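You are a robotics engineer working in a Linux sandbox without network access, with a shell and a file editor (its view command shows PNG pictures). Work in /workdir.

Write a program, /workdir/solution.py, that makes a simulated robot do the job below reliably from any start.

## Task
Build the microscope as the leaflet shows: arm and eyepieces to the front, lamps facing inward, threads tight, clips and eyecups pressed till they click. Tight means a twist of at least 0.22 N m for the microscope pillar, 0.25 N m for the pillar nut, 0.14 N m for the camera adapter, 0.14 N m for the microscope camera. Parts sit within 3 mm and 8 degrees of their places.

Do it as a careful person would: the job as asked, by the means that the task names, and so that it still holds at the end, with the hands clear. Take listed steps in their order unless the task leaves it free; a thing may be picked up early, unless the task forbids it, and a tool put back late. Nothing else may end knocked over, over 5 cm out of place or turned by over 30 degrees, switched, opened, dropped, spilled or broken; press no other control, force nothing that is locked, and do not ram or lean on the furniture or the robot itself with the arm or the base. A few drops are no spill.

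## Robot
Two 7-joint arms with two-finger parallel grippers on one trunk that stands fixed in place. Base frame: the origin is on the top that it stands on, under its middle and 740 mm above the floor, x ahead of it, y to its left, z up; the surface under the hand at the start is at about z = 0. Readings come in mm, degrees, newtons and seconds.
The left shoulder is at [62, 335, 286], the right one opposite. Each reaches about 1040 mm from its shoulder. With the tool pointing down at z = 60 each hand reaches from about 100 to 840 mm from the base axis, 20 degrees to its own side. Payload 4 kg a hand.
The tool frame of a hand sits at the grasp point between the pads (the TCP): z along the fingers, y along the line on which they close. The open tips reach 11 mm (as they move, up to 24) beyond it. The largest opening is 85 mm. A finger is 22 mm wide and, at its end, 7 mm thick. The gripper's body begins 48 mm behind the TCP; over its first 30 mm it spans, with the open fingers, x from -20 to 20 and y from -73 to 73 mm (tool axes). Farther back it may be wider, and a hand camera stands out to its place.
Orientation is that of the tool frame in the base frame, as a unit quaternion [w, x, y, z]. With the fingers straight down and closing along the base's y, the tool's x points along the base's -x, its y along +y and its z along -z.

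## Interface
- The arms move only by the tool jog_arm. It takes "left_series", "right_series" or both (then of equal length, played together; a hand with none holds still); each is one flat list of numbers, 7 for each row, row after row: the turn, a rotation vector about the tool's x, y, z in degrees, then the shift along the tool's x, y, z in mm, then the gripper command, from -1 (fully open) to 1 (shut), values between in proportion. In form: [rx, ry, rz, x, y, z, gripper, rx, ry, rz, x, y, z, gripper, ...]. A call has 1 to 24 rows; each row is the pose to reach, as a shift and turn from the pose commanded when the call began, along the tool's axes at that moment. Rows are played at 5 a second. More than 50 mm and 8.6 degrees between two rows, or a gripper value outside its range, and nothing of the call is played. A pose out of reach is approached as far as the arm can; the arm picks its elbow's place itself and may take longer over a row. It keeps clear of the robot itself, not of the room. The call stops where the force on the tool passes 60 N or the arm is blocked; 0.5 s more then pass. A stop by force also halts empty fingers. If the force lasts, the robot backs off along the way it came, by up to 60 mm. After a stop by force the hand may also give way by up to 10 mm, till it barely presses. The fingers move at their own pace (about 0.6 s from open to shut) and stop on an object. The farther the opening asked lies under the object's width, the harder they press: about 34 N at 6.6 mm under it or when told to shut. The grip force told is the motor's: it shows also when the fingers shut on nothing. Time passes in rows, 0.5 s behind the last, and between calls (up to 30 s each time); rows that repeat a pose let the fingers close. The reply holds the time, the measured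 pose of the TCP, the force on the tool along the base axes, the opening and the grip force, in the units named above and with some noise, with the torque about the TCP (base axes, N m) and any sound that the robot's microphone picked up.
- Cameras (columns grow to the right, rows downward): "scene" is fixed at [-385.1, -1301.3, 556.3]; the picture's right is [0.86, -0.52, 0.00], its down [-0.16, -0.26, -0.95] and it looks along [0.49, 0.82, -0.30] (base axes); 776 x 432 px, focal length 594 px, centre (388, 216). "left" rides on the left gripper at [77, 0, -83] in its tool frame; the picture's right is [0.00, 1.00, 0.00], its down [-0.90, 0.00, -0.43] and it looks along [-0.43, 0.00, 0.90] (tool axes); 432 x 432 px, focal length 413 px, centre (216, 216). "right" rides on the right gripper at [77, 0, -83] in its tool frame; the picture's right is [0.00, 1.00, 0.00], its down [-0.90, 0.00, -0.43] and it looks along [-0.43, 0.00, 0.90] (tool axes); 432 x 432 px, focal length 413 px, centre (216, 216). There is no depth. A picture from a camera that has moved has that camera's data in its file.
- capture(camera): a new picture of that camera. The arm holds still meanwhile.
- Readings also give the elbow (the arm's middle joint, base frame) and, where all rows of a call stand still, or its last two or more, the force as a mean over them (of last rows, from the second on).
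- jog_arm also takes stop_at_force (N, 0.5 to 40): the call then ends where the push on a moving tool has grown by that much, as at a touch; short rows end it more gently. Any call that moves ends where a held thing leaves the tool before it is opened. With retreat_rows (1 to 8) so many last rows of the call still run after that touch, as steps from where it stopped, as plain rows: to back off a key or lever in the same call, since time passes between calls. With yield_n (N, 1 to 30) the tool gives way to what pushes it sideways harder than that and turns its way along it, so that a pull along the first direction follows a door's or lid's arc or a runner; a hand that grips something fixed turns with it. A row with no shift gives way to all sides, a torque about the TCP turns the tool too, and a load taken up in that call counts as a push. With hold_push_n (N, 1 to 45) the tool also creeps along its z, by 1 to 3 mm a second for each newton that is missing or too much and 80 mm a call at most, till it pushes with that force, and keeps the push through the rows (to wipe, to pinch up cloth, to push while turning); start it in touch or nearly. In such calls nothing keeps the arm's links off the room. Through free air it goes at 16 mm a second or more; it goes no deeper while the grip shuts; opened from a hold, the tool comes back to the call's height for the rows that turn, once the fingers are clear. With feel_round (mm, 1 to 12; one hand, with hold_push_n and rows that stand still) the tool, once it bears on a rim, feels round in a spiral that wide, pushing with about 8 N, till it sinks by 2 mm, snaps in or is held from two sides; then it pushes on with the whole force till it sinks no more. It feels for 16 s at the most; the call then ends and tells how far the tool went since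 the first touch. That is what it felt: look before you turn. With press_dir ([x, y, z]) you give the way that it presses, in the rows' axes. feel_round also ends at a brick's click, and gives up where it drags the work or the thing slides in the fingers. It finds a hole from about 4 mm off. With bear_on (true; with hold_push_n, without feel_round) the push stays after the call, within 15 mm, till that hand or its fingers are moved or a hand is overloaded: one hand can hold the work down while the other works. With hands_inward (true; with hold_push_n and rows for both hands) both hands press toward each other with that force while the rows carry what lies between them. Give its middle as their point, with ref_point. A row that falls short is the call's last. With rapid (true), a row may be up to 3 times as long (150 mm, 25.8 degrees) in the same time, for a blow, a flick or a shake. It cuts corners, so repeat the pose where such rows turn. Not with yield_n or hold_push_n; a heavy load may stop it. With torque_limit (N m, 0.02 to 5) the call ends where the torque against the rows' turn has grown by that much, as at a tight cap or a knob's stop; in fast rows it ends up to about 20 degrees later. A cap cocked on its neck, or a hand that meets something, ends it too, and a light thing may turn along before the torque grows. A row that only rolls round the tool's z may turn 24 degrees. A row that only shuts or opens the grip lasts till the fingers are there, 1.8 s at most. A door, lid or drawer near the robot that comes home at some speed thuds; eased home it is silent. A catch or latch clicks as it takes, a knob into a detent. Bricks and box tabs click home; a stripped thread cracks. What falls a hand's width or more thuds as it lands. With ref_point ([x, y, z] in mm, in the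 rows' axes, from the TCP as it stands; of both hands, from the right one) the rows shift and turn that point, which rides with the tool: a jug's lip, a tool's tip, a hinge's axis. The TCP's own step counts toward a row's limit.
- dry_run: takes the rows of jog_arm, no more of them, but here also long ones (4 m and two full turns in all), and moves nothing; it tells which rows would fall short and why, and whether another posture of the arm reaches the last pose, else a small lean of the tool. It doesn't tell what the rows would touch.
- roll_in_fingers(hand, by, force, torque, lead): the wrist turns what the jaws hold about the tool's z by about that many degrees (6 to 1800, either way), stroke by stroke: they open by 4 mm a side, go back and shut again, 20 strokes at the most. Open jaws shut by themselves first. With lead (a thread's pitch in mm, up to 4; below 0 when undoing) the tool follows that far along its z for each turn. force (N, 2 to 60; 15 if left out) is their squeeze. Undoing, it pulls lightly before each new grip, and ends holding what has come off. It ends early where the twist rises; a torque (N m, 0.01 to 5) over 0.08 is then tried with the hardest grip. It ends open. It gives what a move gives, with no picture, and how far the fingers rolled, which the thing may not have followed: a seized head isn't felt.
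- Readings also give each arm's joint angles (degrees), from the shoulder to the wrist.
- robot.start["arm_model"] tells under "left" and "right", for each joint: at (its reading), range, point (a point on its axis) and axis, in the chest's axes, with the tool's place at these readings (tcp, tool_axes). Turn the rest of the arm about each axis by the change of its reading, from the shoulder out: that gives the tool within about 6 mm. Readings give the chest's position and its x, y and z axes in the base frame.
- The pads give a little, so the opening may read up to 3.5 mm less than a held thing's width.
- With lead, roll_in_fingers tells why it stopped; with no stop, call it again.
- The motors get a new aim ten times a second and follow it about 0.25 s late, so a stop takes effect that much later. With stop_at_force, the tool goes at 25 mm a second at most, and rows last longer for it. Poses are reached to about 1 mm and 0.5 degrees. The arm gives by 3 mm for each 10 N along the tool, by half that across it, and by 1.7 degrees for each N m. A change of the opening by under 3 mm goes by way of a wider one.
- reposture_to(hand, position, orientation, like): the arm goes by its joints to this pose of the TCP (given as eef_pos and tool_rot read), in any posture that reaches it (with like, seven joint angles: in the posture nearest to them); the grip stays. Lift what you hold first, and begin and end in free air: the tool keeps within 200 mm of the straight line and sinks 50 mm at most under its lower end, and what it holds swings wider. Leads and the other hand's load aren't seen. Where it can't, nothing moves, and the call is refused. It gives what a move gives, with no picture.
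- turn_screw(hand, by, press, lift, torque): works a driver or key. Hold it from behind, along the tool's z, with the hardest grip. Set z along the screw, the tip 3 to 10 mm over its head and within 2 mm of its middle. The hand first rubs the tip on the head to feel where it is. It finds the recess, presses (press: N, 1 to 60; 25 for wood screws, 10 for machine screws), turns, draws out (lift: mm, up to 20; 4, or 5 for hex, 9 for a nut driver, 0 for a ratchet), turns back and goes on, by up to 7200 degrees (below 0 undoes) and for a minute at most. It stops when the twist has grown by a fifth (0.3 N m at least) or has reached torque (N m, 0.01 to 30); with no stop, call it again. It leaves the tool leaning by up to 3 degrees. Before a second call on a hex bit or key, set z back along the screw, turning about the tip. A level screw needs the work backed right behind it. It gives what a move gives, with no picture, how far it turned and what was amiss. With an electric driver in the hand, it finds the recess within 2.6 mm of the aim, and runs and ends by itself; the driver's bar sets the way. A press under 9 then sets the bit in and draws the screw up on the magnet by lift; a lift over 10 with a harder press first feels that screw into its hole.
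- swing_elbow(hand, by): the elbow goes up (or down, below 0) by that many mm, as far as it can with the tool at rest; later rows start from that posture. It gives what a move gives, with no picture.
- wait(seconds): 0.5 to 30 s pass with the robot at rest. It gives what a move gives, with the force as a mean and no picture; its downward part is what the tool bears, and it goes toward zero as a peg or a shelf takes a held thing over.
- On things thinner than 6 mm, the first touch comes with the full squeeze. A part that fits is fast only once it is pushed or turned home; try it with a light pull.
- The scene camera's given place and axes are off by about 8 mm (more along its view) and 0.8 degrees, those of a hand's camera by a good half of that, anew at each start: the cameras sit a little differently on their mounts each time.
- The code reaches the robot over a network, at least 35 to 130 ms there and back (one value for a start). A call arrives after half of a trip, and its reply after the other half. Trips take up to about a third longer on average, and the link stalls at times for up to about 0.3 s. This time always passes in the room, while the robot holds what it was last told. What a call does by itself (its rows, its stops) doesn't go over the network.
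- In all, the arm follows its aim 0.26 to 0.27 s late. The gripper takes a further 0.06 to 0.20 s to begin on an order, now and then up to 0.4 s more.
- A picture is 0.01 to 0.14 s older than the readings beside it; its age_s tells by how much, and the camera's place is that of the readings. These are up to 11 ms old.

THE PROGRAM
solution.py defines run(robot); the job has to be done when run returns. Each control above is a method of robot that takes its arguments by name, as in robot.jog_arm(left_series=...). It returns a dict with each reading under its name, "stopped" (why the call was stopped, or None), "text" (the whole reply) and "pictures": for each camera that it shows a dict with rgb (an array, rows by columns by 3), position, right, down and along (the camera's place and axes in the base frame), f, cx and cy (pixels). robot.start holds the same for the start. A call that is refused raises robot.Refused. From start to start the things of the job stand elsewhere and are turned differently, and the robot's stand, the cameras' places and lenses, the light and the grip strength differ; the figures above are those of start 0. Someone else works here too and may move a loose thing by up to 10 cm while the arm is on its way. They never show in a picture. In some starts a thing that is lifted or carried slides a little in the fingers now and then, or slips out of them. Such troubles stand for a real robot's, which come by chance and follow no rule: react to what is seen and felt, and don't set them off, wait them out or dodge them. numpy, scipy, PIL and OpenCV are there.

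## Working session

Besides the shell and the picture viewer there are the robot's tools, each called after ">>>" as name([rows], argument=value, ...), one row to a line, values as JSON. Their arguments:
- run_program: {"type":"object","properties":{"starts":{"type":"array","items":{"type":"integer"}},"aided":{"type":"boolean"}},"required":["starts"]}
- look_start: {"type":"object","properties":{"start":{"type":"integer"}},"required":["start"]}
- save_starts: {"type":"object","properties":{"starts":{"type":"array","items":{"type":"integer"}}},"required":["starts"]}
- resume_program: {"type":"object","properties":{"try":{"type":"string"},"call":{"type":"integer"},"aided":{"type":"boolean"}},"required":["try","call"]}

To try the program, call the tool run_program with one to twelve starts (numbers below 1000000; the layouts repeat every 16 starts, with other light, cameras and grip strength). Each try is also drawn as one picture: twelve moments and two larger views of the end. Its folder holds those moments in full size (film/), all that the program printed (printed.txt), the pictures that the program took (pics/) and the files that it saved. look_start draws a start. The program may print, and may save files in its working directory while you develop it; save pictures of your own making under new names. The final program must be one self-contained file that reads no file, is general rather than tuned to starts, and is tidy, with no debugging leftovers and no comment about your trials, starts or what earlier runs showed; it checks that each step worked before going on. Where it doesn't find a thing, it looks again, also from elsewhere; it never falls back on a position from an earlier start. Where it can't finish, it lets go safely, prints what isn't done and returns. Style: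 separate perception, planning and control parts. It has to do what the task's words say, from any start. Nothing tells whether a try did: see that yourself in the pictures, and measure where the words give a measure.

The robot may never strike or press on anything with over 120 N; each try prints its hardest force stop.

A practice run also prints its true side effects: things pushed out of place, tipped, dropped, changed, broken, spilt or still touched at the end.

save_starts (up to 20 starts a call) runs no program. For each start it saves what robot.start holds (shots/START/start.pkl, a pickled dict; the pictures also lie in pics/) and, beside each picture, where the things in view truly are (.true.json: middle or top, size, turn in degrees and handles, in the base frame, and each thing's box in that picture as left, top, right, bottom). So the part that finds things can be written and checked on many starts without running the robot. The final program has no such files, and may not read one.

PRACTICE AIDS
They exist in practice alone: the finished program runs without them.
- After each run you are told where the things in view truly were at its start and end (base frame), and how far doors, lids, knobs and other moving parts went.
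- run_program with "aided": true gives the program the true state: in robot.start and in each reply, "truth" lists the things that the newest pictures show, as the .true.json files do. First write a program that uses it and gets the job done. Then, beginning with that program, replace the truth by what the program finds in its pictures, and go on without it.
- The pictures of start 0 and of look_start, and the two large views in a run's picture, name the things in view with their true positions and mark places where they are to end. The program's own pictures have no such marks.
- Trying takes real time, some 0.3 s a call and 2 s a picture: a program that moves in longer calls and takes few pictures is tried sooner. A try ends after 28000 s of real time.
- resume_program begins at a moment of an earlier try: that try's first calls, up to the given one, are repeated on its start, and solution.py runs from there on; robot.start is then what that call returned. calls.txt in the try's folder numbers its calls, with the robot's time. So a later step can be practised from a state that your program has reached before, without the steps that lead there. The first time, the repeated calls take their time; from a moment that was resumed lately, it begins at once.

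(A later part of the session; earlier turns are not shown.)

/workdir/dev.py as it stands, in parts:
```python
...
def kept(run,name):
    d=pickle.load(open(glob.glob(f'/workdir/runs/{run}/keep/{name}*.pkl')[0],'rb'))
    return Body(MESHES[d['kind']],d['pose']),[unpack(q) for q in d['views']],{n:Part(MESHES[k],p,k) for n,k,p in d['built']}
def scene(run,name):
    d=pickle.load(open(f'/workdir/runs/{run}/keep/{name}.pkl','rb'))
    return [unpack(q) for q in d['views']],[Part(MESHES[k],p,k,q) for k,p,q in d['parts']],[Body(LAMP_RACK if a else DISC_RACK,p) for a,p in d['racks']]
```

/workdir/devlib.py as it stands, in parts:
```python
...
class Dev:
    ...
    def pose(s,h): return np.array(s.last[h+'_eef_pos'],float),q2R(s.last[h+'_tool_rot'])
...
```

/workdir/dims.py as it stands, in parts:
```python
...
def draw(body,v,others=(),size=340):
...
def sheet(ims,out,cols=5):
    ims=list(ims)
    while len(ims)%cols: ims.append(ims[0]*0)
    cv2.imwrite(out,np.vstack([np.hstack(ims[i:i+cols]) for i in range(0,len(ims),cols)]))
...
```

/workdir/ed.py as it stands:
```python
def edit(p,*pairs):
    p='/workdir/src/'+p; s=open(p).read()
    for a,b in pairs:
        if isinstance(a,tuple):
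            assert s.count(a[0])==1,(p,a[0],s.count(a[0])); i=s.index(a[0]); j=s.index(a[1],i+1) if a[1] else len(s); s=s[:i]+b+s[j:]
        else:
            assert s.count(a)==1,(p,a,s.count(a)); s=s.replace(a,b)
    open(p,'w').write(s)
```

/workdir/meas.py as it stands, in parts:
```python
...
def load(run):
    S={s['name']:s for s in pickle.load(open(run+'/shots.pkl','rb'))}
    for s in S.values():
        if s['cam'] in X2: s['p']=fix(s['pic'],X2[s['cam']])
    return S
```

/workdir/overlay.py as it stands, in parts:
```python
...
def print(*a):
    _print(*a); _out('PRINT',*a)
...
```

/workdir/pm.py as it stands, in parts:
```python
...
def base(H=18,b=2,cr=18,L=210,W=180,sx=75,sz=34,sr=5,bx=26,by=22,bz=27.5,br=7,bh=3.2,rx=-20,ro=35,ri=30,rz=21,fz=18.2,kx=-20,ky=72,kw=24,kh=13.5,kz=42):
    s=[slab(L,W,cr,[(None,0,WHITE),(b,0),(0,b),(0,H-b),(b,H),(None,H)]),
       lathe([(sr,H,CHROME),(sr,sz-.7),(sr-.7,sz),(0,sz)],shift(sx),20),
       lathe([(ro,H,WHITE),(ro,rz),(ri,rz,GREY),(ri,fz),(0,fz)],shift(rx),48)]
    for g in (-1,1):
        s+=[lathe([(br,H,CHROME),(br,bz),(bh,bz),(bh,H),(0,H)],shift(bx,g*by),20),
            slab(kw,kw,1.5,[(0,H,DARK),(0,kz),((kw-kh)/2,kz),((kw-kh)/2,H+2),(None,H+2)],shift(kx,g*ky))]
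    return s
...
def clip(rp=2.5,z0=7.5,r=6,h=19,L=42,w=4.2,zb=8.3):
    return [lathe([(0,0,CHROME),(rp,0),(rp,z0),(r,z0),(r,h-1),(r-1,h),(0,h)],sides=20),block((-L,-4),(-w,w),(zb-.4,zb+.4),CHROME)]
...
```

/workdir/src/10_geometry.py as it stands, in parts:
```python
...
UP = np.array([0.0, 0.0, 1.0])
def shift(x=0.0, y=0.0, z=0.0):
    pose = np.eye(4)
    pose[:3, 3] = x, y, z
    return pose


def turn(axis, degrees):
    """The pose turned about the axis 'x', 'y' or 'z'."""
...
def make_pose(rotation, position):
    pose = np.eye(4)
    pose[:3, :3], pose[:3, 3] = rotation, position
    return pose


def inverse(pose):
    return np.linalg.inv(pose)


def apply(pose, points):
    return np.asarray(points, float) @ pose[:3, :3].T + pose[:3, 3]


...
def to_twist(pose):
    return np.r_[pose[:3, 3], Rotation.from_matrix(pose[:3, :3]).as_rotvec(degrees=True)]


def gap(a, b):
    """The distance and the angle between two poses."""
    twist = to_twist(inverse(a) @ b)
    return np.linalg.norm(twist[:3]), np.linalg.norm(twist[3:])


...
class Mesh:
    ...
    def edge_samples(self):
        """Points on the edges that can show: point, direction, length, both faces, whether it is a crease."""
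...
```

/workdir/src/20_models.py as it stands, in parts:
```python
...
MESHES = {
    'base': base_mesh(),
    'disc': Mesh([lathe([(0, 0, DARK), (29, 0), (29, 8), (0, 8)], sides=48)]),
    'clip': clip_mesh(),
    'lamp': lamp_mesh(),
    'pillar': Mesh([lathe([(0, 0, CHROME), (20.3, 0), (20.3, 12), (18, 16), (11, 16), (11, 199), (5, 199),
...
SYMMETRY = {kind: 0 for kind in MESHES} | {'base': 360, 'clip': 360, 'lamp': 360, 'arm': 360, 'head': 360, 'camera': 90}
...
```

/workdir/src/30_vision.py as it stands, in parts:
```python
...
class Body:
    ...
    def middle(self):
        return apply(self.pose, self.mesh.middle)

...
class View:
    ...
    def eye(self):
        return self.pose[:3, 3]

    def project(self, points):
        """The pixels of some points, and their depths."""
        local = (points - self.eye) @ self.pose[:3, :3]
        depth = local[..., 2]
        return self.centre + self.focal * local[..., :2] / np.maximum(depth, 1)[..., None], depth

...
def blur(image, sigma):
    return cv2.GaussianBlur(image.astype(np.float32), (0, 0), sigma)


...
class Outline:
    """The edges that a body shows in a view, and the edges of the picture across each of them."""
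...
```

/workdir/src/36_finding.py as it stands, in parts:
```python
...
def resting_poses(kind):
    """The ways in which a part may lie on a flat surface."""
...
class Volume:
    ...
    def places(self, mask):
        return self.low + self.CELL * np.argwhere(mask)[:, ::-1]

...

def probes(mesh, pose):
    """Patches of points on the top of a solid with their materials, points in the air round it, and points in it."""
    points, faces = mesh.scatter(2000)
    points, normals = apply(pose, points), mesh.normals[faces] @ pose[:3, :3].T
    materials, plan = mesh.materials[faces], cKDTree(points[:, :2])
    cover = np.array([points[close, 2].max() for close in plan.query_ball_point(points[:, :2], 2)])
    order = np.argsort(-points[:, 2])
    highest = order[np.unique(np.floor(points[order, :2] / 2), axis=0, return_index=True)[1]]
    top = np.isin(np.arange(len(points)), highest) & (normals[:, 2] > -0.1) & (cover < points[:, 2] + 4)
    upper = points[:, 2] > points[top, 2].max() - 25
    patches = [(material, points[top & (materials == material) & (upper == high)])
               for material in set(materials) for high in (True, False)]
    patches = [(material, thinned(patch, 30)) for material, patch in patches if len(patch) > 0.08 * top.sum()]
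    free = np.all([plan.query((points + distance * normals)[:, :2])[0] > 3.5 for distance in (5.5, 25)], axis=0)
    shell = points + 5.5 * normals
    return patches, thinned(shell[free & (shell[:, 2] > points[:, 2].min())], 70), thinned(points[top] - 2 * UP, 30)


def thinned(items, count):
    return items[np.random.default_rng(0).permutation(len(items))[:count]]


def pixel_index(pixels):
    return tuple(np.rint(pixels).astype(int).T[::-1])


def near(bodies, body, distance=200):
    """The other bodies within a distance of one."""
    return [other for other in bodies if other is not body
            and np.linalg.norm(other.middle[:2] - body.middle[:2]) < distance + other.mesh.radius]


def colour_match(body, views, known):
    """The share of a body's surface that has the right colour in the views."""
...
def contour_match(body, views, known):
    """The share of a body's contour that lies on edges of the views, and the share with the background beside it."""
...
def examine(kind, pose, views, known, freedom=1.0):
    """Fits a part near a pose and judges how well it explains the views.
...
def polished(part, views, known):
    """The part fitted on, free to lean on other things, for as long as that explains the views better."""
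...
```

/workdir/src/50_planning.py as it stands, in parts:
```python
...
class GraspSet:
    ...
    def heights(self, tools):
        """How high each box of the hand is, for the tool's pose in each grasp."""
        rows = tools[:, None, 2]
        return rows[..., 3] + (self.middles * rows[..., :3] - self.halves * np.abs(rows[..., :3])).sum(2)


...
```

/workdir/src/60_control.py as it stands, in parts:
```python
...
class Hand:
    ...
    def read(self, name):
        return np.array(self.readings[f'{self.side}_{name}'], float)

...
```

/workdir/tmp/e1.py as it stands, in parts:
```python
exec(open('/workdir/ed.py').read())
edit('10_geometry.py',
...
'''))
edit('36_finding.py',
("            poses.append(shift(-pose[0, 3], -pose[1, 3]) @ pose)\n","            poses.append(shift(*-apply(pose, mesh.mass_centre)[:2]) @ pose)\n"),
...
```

```bash
cd /workdir && grep -v '^ *[0-9]* *[0-9]*   \(force\|lower\)' runs/036_start76/log.txt | cut -c1-200 | sed -n '/fit the second lamp/,/fit the pillar/p' | head -50; echo; grep -v '^ *[0-9]* *[0-9]*   \(force\|lower\|stroke\|regrip\)' runs/036_start82/log.txt | cut -c1-200 | sed -n '/fit the camera adapter/,/straighten the head by the camera/p' | head -30; echo;  grep -v '^ *[0-9]* *[0-9]*   \(force\|lower\|stroke\|regrip\)' runs/035_start71/log.txt | cut -c1-200 | sed -n '/fit the second clip/,/straighten the second/p' | head -30
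```

```text
 525    764 ===== fit the second lamp real 1300 cpu 253
 540    786 parts; missing [] racks 2 cpu 264 lamp 453,282,18 L99 q0.39
 543    786 plan lamp left grip 0 tilt -55 az 270 len 10.55 cost 10.05
 548    806 seen lamp [ 0.  0.  0.  0.  0. -0.] 0.39 k0548_32
 548    806 PRINT Trying to fit the second lamp: a part has been moved.
 562    825 parts; missing [] racks 2 cpu 284 head 395,-175,0 L0 q0.72 | sleeve 466,-115,0 L0 q0.71 | zoom 96,-162,0 L0 q0.65 | nut 617,270,0 L0 q0.71 | arm 435,135,0 L0 q0.61 | eyepiece 202,-206,0 L0
 574    855 parts; missing [] racks 2 cpu 296 lamp 453,282,19 L101 q0.41
 577    855 plan lamp left grip 0 tilt -55 az 270 len 10.55 cost 10.42
 581    874 seen lamp [-0. -0.  0.  0.  0. -0.] 0.41 k0581_33
 581    874 PRINT Trying to fit the second lamp: a part has been moved.
 595    893 parts; missing [] racks 2 cpu 314 head 395,-175,0 L0 q0.72 | sleeve 466,-115,0 L0 q0.71 | zoom 96,-162,0 L0 q0.65 | nut 617,270,0 L0 q0.71 | arm 435,135,0 L0 q0.61 | eyepiece 202,-206,0 L0
 608    923 parts; missing [] racks 2 cpu 325 lamp 453,282,18 L100 q0.40
 611    923 plan lamp left grip 0 tilt -55 az 270 len 10.55 cost 10.33
 615    941 seen lamp [ 0.  0. -0.  0.  0.  0.] 0.40 k0615_34
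 615    941 PRINT Trying to fit the second lamp: a part has been moved.
 629    960 parts; missing [] racks 2 cpu 346 head 395,-175,0 L0 q0.72 | sleeve 466,-115,0 L0 q0.71 | zoom 96,-162,0 L0 q0.65 | nut 617,270,0 L0 q0.71 | arm 435,135,0 L0 q0.61 | eyepiece 202,-206,0 L0
 641    992 parts; missing [] racks 2 cpu 360 lamp 453,282,18 L100 q0.40
 644    992 plan lamp left grip 0 tilt -55 az 270 len 10.55 cost 10.26
 648   1013 seen lamp [ 0.  0.  0. -0.  0. -0.] 0.40 k0648_35
 648   1013 PRINT Trying to fit the second lamp: a part has been moved.
 661   1031 parts; missing [] racks 2 cpu 383 head 395,-175,0 L0 q0.72 | sleeve 466,-115,0 L0 q0.71 | zoom 96,-162,0 L0 q0.65 | nut 617,270,0 L0 q0.71 | arm 435,135,0 L0 q0.61 | eyepiece 202,-206,0 L0
 674   1066 parts; missing [] racks 2 cpu 397 lamp 453,282,17 L99 q0.39
 677   1066 plan lamp left grip 0 tilt -55 az 270 len 10.55 cost 10.07
 681   1087 seen lamp [-0.18  0.36 -1.27  0.24 -0.69  0.03] 0.33 k0681_36
 693   1101 grip 15.80 36.4 [ 0.02 -0.07 -0.15] [-0.68 -0.17  0.3  -0.26  0.15  0.13]
 695   1102 in hand [-0.06 -0.02  0.11 -0.03  0.13  0.05] 0.30 k0695_37
 702   1117 hold 0.16 15.80 k0702_38
 702   1117 slid [-0.35 14.3  -3.96 24.81  0.09 -0.03] 0.30 0.48 k0702_39
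 702   1117 PRINT The lamp has slid in the fingers by 8 mm and 25 degrees.
 702   1117 PRINT Trying to fit the second lamp: the lamp sits badly in the fingers.
 729   1161 parts; missing [] racks 2 cpu 424 head 395,-175,0 L0 q0.72 | sleeve 466,-115,0 L0 q0.71 | zoom 96,-162,0 L0 q0.65 | nut 617,270,0 L0 q0.71 | arm 435,135,0 L0 q0.61 | eyepiece 202,-206,0 L0
 753   1222 parts; missing [] racks 2 cpu 438 lamp 79,59,9 L90 q0.49
 760   1246 plan lamp left grip 0 tilt -55 az 270 len 10.55 cost 5.64
 765   1255 seen lamp [ 0.34 -0.5  -0.66 -0.6  -0.31  0.56] 0.56 k0765_40
 776   1270 grip 15.90 37.0 [-0.13  0.07 -0.01] [-1.33 -0.7   0.31  0.14  0.15  0.16]
 778   1271 in hand [-0.23  0.04  0.01 -0.2  -0.07  0.14] 0.39 k0778_41
 784   1282 hold 0.79 15.90 k0784_42
 788   1284 hold 0.77 15.90 k0788_43
 788   1284 locate base [ 1.49  0.25  0.   -0.    0.    0.2 ] 0.72 345 k0788_44
 816   1319 after [ 0.81  0.82  0.02 -0.1   0.79  0.47] 0.57 465 k0816_45
 816   1319 ===== fit the pillar real 1857 cpu 443

1000   1439 ===== fit the camera adapter real 1545 cpu 182
1005   1444 plan adapter right grip 0 tilt 0 az 315 len 13.50 cost 1.90
1009   1455 seen adapter [-0.41  0.21  0.    0.    0.    0.  ] 0.67 k1009_81
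1022   1470 grip 0.00 28.6 [ 0.02 -0.21 -0.34] [-0.19 -0.11  0.29 -0.09 -0.21  0.18]
1022   1470 PRINT Trying to fit the camera adapter: the fingers missed the adapter.
1043   1491 parts; missing [] racks 2 cpu 198 adapter 376,-295,0 L0 q0.66
1046   1491 plan adapter right grip 0 tilt 0 az 0 len 13.50 cost 1.42
1050   1505 seen adapter [-0.03 -0.24  0.   -0.    0.   -0.  ] 0.71 k1050_82
1063   1520 grip 34.00 35.7 [-0.28  0.24  0.19] [-0.09 -0.1   0.49  0.46 -0.11 -0.11]
1065   1521 in hand [-0.49 -0.05 -0.41 -0.17  0.42 -0.  ] 0.55 k1065_83
1071   1530 hold 0.93 33.60 k1071_84
1076   1534 hold 0.93 33.60 k1076_85
1076   1534 locate viewing head [-0.13  0.46 -0.    0.   -0.   -0.24] 0.58 1443 k1076_86
1109   1636   tighten 0.19 False 19.07 [-0.21  0.09  0.2 ] [-1.7  0.3 24.3] [ 0.58  2.34 44.65] None
1118   1646 ===== straighten the head by the camera adapter real 1762 cpu 202

 247    374 ===== fit the second clip real 905 cpu 139
 248    374 TRUTH base 288,-416,21 y-90 t0 | disc 267,-416,24 y-18 t0 | sleeve 433,-472,52 y-81 t0 | head 300,-575,40 y-85 t0 | eyepiece 183,-542,26 y-114 t0 | clip 296,-394,31 y-91 t0 | pillar 447,-3
 259    388 parts; missing [] racks 2 cpu 160 clip 172,-211,6 L90 q0.67
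 261    388 plan clip left grip 0 tilt -90 az 270 len 7.70 cost 12.20 via [291. -32.] up 0.00
 265    413 seen clip [ 0.02 -0.    0.06 -0.03  0.17 -0.  ] 0.71 k0265_14
 275    425 grip 0.00 15.8 [ 0.12  0.08 -0.37] [-0.54  0.49  0.86  0.11  0.1   0.17]
 275    425 PRINT Trying to fit the second clip: the fingers missed the clip.
 295    450 parts; missing [] racks 2 cpu 183 clip 105,-266,6 L88 q0.68
 297    450 plan clip left grip 0 tilt -45 az 270 len 3.50 cost 6.00
 300    477 seen clip [-0.14  0.04 -0.73  0.16  6.07  0.32] 0.60 k0300_15
 311    489 grip 12.10 19.1 [-0.11 -0.25  0.63] [ 0.64  0.25 -0.24  0.14  0.3  -0.16]
 313    490 in hand [-0.19  0.46 -0.08  0.13 -0.01  0.08] 0.63 k0313_16
 318    501 hold 0.73 12.10 k0318_17
 322    504 hold 0.60 12.10 k0322_18
 322    504 locate base [-0.42 -0.61 -0.    0.    0.   -0.04] 0.73 678 k0322_19
 341    526   SOUND snap
 346    531 hold 0.78 12.10 k0346_20
 368    556 ===== straighten the second clip real 1084 cpu 187
```

```bash
cd /workdir && cat > tmp/d1.py <<'E'
exec(open('/workdir/dev.py').read())
b,V,B=kept('036_start78','k0357_17'); K=list(B.values()); base=B['base']
V2,P,R=scene('036_start78','s0369')
out=[]
for r in resting_poses('clip')[1:3]:
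  for yaw in (-20,0,20):
    for x,y in itertools.product((14,18,22),(-6,-2,2)):
        p=examine('clip',base.pose@shift(x,y,20)@turn('z',yaw)@r,V,K); out.append((p.quality,x,y,yaw,p))
out.sort(key=lambda e:-e[0])
for e in out[:6]: print(e[:4],to_twist(inverse(base.pose)@e[4].pose))
p=polished(out[0][4],V,K); print(p.quality,p.lean,(inverse(base.pose)@p.pose).round(2),contour_match(p,V,K),colour_match(p,V,K))
q=examine('clip',p.pose,V2,K); print(q.quality,contour_match(q,V2,K),colour_match(q,V2,K))
pickle.dump(p.pose,open('tmp/clip78.pkl','wb'))
sheet([draw(p,v) for v in V]+[draw(q,v) for v in V2],cols=3)
E
OMP_NUM_THREADS=1 python3 tmp/d1.py
```

```text
(np.float64(0.49781036104582443), 22, 2, -20) [26.75 25.94 26.12 88.8  -1.26  0.9 ]
(np.float64(0.4620237309427969), 14, -6, -20) [ 15.28 -11.92  25.87 -89.25  18.17 -19.2 ]
(np.float64(0.4468453368636547), 14, 2, -20) [ 18.43   4.    26.48  87.36 -25.4  -19.64]
(np.float64(0.44362932083984813), 22, -2, -20) [ 26.6   -0.39  25.81  88.74 -26.49 -22.72]
(np.float64(0.44099535156452274), 22, 2, 0) [ 22.9    1.85  26.25  88.07 -26.64 -21.4 ]
(np.float64(0.4328113548586672), 14, 2, 0) [ 18.56   3.89  26.52  87.52 -24.74 -20.25]
0.5174976898864827 87.72322704717436 [[ 1.   -0.01  0.   26.34]
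 [ 0.    0.04 -1.   25.99]
 [ 0.01  1.    0.04 25.56]
 [ 0.    0.    0.    1.  ]] [0.75 0.75] 0.9841744811721713
0.5563270016729909 [0.75 0.8 ] 0.9999634822627332
```

View /workdir/tmp/a.png

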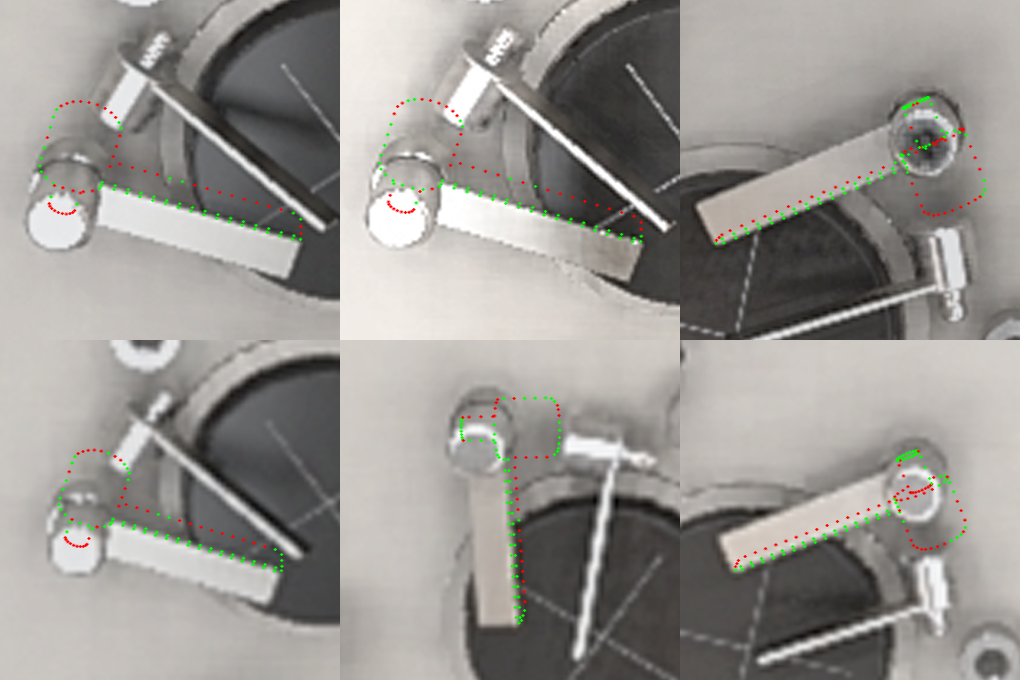

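```bash
cd /workdir && cat src/00_head.py; cat > tmp/d1.py <<'E'
exec(open('/workdir/dev.py').read())
b,V,B=kept('036_start78','k0357_17'); K=list(B.values()); base=B['base']
V2,P,R=scene('036_start78','s0369')
out=[]
r=resting_poses('clip')[1]
for yaw in (-25,-13):
  for roll in (-20,-10,10,20):
    for x,y in itertools.product((18,22),(-2,2)):
        p=examine('clip',base.pose@shift(x,y,20)@turn('z',yaw)@r@turn('z',roll),V,K); out.append((p.quality,x,y,yaw,roll,p))
out.sort(key=lambda e:-e[0])
for e in out[:6]: print(e[:5],to_twist(inverse(base.pose)@e[5].pose))
p=polished(out[0][5],V,K); print(p.quality,p.lean,(inverse(base.pose)@p.pose).round(2),contour_match(p,V,K),colour_match(p,V,K))
q=examine('clip',p.pose,V2,K); print(q.quality,contour_match(q,V2,K),colour_match(q,V2,K))
pickle.dump(p.pose,open('tmp/clip78.pkl','wb'))
sheet([draw(p,v) for v in V]+[draw(q,v) for v in V2],cols=3)
E
OMP_NUM_THREADS=1 python3 tmp/d1.py
```

```text
"""Builds the stereo microscope of the leaflet with a two-armed robot.

The file has five parts: geometry, the models of the parts and of the hand,
perception, planning and control.  The job that ties them together comes last.
Lengths are in mm and angles in degrees; a pose is a 4 x 4 matrix.
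"""
import contextlib
import copy
import itertools
import re
from collections import Counter
from dataclasses import dataclass
from functools import cached_property, lru_cache, partial

import cv2
import numpy as np
from scipy.spatial import ConvexHull, cKDTree
from scipy.spatial.transform import Rotation

(np.float64(0.5269634146842187), 18, 2, -13, 20) [ 19.16 -13.89  26.98 -84.31  27.07   5.65]
(np.float64(0.5120233210230765), 18, -2, -25, 10) [ 15.66 -12.28  26.01 -87.38  23.5  -10.15]
(np.float64(0.5040139554819943), 22, 2, -13, 20) [ 21.09 -14.63  27.3  -84.9   26.02   4.05]
(np.float64(0.5026662264281181), 22, 2, -25, 20) [ 21.09 -14.6   27.33 -84.73  25.78   3.61]
(np.float64(0.49907892403307064), 18, 2, -25, 20) [ 18.71 -14.46  28.06 -85.09  27.64   1.5 ]
(np.float64(0.49627352175877976), 18, -2, -13, 20) [ 21.11 -14.44  26.98 -84.99  25.54   3.44]
0.5920938119482614 88.57078745863029 [[  0.86  -0.45   0.24  19.12]
 [ -0.2    0.13   0.97 -13.72]
 [ -0.46  -0.89   0.02  25.89]
 [  0.     0.     0.     1.  ]] [0.68 0.93] 0.876634214765785
0.6361761559923262 [0.71 0.89] 0.9391003657062216
```

View /workdir/tmp/a.png

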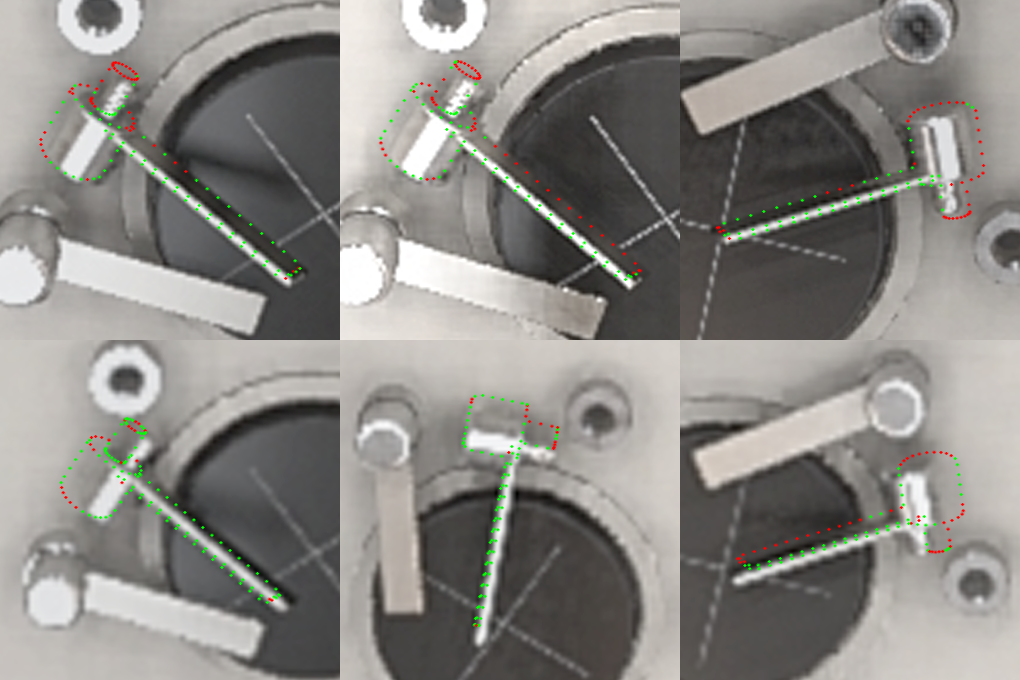

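```bash
cd /workdir && sed -n 1,60p src/10_geometry.py && python3 - <<'E'
exec(open('/workdir/ed.py').read())
edit('36_finding.py',
('''def probes(mesh, pose):''','''class Relief:
    """The heights of the base and of what is on it, and the edges in some views that none of these things explains."""

    CELL = 2.0
    TILTS = [np.eye(4), *(turn('z', yaw) @ turn('y', lean) @ turn('z', -yaw) for lean in (9, 18, 27) for yaw in range(0, 360, 45))]

    def __init__(self, base, views, known):
        self.views, self.known, self.low = views, known, base.middle[:2] - 400
        points = np.vstack([body.cloud for body in known])
        self.heights = np.zeros((400, 400), np.float32)
        np.maximum.at(self.heights, self.cells(points[points[:, 2] < 45]), points[points[:, 2] < 45, 2])
        self.heights = cv2.erode(cv2.dilate(self.heights, np.ones((3, 3))), np.ones((4, 4)))
        self.places = apply(base.pose, np.mgrid[-120:121:4, -104:105:4, 0:1].reshape(3, -1).T)
        self.unexplained = [self.unexplained_edges(view) for view in views]

    def cells(self, points):
        return tuple(np.moveaxis(np.clip((points[..., :2] - self.low) / self.CELL, 0, 399).astype(int), -1, 0))

    def unexplained_edges(self, view):
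        steepness = sum(np.square(slope).sum(2) for slope in np.gradient(view.smooth, axis=(0, 1)))
        plain = np.ones(steepness.shape, np.uint8)
        for body in self.known + view.own_parts:
            flat = body.mesh in (MESHES['base'], MESHES['disc'])
            for u, v in np.clip(Outline(body, view, most=2000).pixels if flat else view.project(body.cloud)[0], -99, 999):
                cv2.circle(plain, (round(u), round(v)), 12 if body in view.own_parts else 4, 0, -1)
        return blur(plain * steepness / (steepness + 200), 2.5)

    def strangeness(self, points):
        """How near points are to unexplained edges, in all the views."""
        pixels = [np.clip(view.project(points)[0], 0, view.size - 1) for view in self.views]
        return np.mean([np.sqrt(image[pixel_index(shown)].T) for image, shown in zip(self.unexplained, pixels)], axis=0)

    def draped(self, mesh, rest, places):
        """The poses in which a part sinks lowest at some places, if it may tilt from the way it would lie on a plane."""
        poses = np.array([tilt @ make_pose(rest[:3, :3], np.zeros(3)) @ shift(*-mesh.mass_centre) for tilt in self.TILTS])
        points = places[:, None, None] + [apply(pose, thinned(mesh.cloud, 120)) for pose in poses]
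        lifts = (self.heights[self.cells(points)] - points[..., 2]).max(2)
        best = (lifts + 3 * (1 - np.array(self.TILTS)[:, 2, 2]) ** 0.5).argmin(1)
        result = poses[best]
        result[:, :3, 3] += places + lifts[np.arange(len(places)), best, None] * UP
        return result

    def guesses(self, kind, count):
        """The poses of a fallen part that best explain the edges."""
        mesh, poses = MESHES[kind], []
        marks = thinned(mesh.edge_samples[0], 60)
        for rest, yaw in itertools.product(resting_poses(kind), range(0, 360, 10)):
            if not yaw or SYMMETRY[kind] or rest[2, 2] ** 2 < 0.999:
                points = self.places[:, None] + apply(turn('z', yaw) @ rest, marks[:20])
                rough = np.maximum(*(self.strangeness(points + z * UP) for z in (20, 30))).mean(1)
                poses += list(self.draped(mesh, turn('z', yaw) @ rest, self.places[np.argsort(-rough)[:40]]))
        scores = self.strangeness(np.array([apply(pose, marks) for pose in poses])).mean(1)
        return [poses[index] for index in np.argsort(-scores)[:count]]

    def find(self, kind):
        """The part of a kind that explains the views best, and how much of its outline is new in them."""
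        def novelty(part):
            return self.strangeness(np.vstack([Outline(part, view, self.known).points for view in self.views] + [part.middle])).mean()

        def merit(part):
            return part.quality * novelty(part)

        parts = sorted((examine(kind, pose, self.views, self.known) for pose in self.guesses(kind, 40)), key=merit)
        best = max((polished(part, self.views, self.known) for part in parts[-5:]), key=merit)
        return best, novelty(best)


def probes(mesh, pose):'''))
E
cat > tmp/d1.py <<'E'
exec(open('/workdir/dev.py').read())
b,V,B=kept('036_start78','k0357_17'); K=list(B.values()); base=B['base']
V2,P,R=scene('036_start78','s0369'); T=pickle.load(open('tmp/clip78.pkl','rb')); ims=[]
for views in (V,V2):
    t=time.time(); r=Relief(base,views,near(P+R,base,200))
    G=r.guesses('clip',40); print(time.time()-t,[tuple(np.round(gap(g,T)).astype(int).tolist()) for g in G[:20]])
    p,n=r.find('clip'); print(time.time()-t,p.quality,n,gap(p.pose,T))
    ims+=[cv2.resize(np.dstack([(255*u**.5).astype(np.uint8)]*3),(340,340)) for u in r.unexplained]+[draw(p,views[1])]
    for k in ('eyecup','relay','nut','eyepiece','lamp','adapter'):
        q,n=r.find(k); print(k,q.quality,n)
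    r=Relief(base,views,near(P+R,base,200)+[p]); q,n=r.find('clip'); print('no clip',q.quality,n)
sheet(ims,cols=4)
E
OMP_NUM_THREADS=1 python3 tmp/d1.py
```

```text
# ======================================================================
# Geometry
# ======================================================================

UP = np.array([0.0, 0.0, 1.0])


def shift(x=0.0, y=0.0, z=0.0):
    pose = np.eye(4)
    pose[:3, 3] = x, y, z
    return pose


def turn(axis, degrees):
    """The pose turned about the axis 'x', 'y' or 'z'."""
    i = 'xyz'.index(axis)
    j, k = (i + 1) % 3, (i + 2) % 3
    c, s = np.cos(np.radians(degrees)), np.sin(np.radians(degrees))
    pose = np.eye(4)
    pose[j, j], pose[j, k], pose[k, j], pose[k, k] = c, -s, s, c
    return pose


def make_pose(rotation, position):
    pose = np.eye(4)
    pose[:3, :3], pose[:3, 3] = rotation, position
    return pose


def inverse(pose):
    return np.linalg.inv(pose)


def apply(pose, points):
    return np.asarray(points, float) @ pose[:3, :3].T + pose[:3, 3]


def from_twist(twist):
    """The pose for a shift (3 numbers) and a rotation vector (3 more)."""
    return make_pose(Rotation.from_rotvec(twist[3:6], degrees=True).as_matrix(), twist[:3])


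def to_twist(pose):
    return np.r_[pose[:3, 3], Rotation.from_matrix(pose[:3, :3]).as_rotvec(degrees=True)]


def gap(a, b):
    """The distance and the angle between two poses."""
    twist = to_twist(inverse(a) @ b)
    return np.linalg.norm(twist[:3]), np.linalg.norm(twist[3:])


def between(a, b, share):
    return a @ from_twist(to_twist(inverse(a) @ b) * share)


def unit(vector):
    return vector / np.maximum(np.linalg.norm(vector, axis=-1, keepdims=True), 1e-9)

3.471992015838623 [(15, 86), (17, 86), (22, 173), (13, 87), (3, 10), (13, 100), (9, 88), (3, 15), (10, 87), (18, 86), (17, 86), (12, 69), (15, 86), (9, 69), (20, 99), (17, 100), (15, 87), (15, 86), (13, 88), (26, 173)]
11.679226875305176 0.5884352172621423 0.63665736 (np.float64(0.9160638564987005), np.float64(1.5964008430888863))
eyecup 0.26236421990805425 0.4380625
relay 0.10345758849475592 0.44108617
nut 0.22750162287011855 0.33682442
eyepiece 0.19326866835002005 0.41608876
lamp 0.19906433278339147 0.36808679
adapter 0.3356784888181591 0.3950948
no clip 0.3867348906071171 0.4329459
3.19230580329895 [(19, 86), (27, 173), (36, 169), (13, 69), (13, 69), (23, 174), (21, 99), (37, 176), (7, 15), (37, 173), (19, 86), (38, 179), (27, 174), (36, 173), (40, 173), (33, 169), (39, 169), (22, 173), (37, 169), (40, 175)]
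12.913150310516357 0.6660588088408523 0.60231215 (np.float64(16.826314448611747), np.float64(176.03069269429434))
eyecup 0.28880695284614927 0.35051355
relay 0.0861323025847311 0.4158192
nut 0.26643526598684736 0.37710887
eyepiece 0.24261142606812913 0.34530976
lamp 0.22188197987498 0.37298992
adapter 0.2652041141668095 0.36349577
no clip 0.3469649273544091 0.36664736
```

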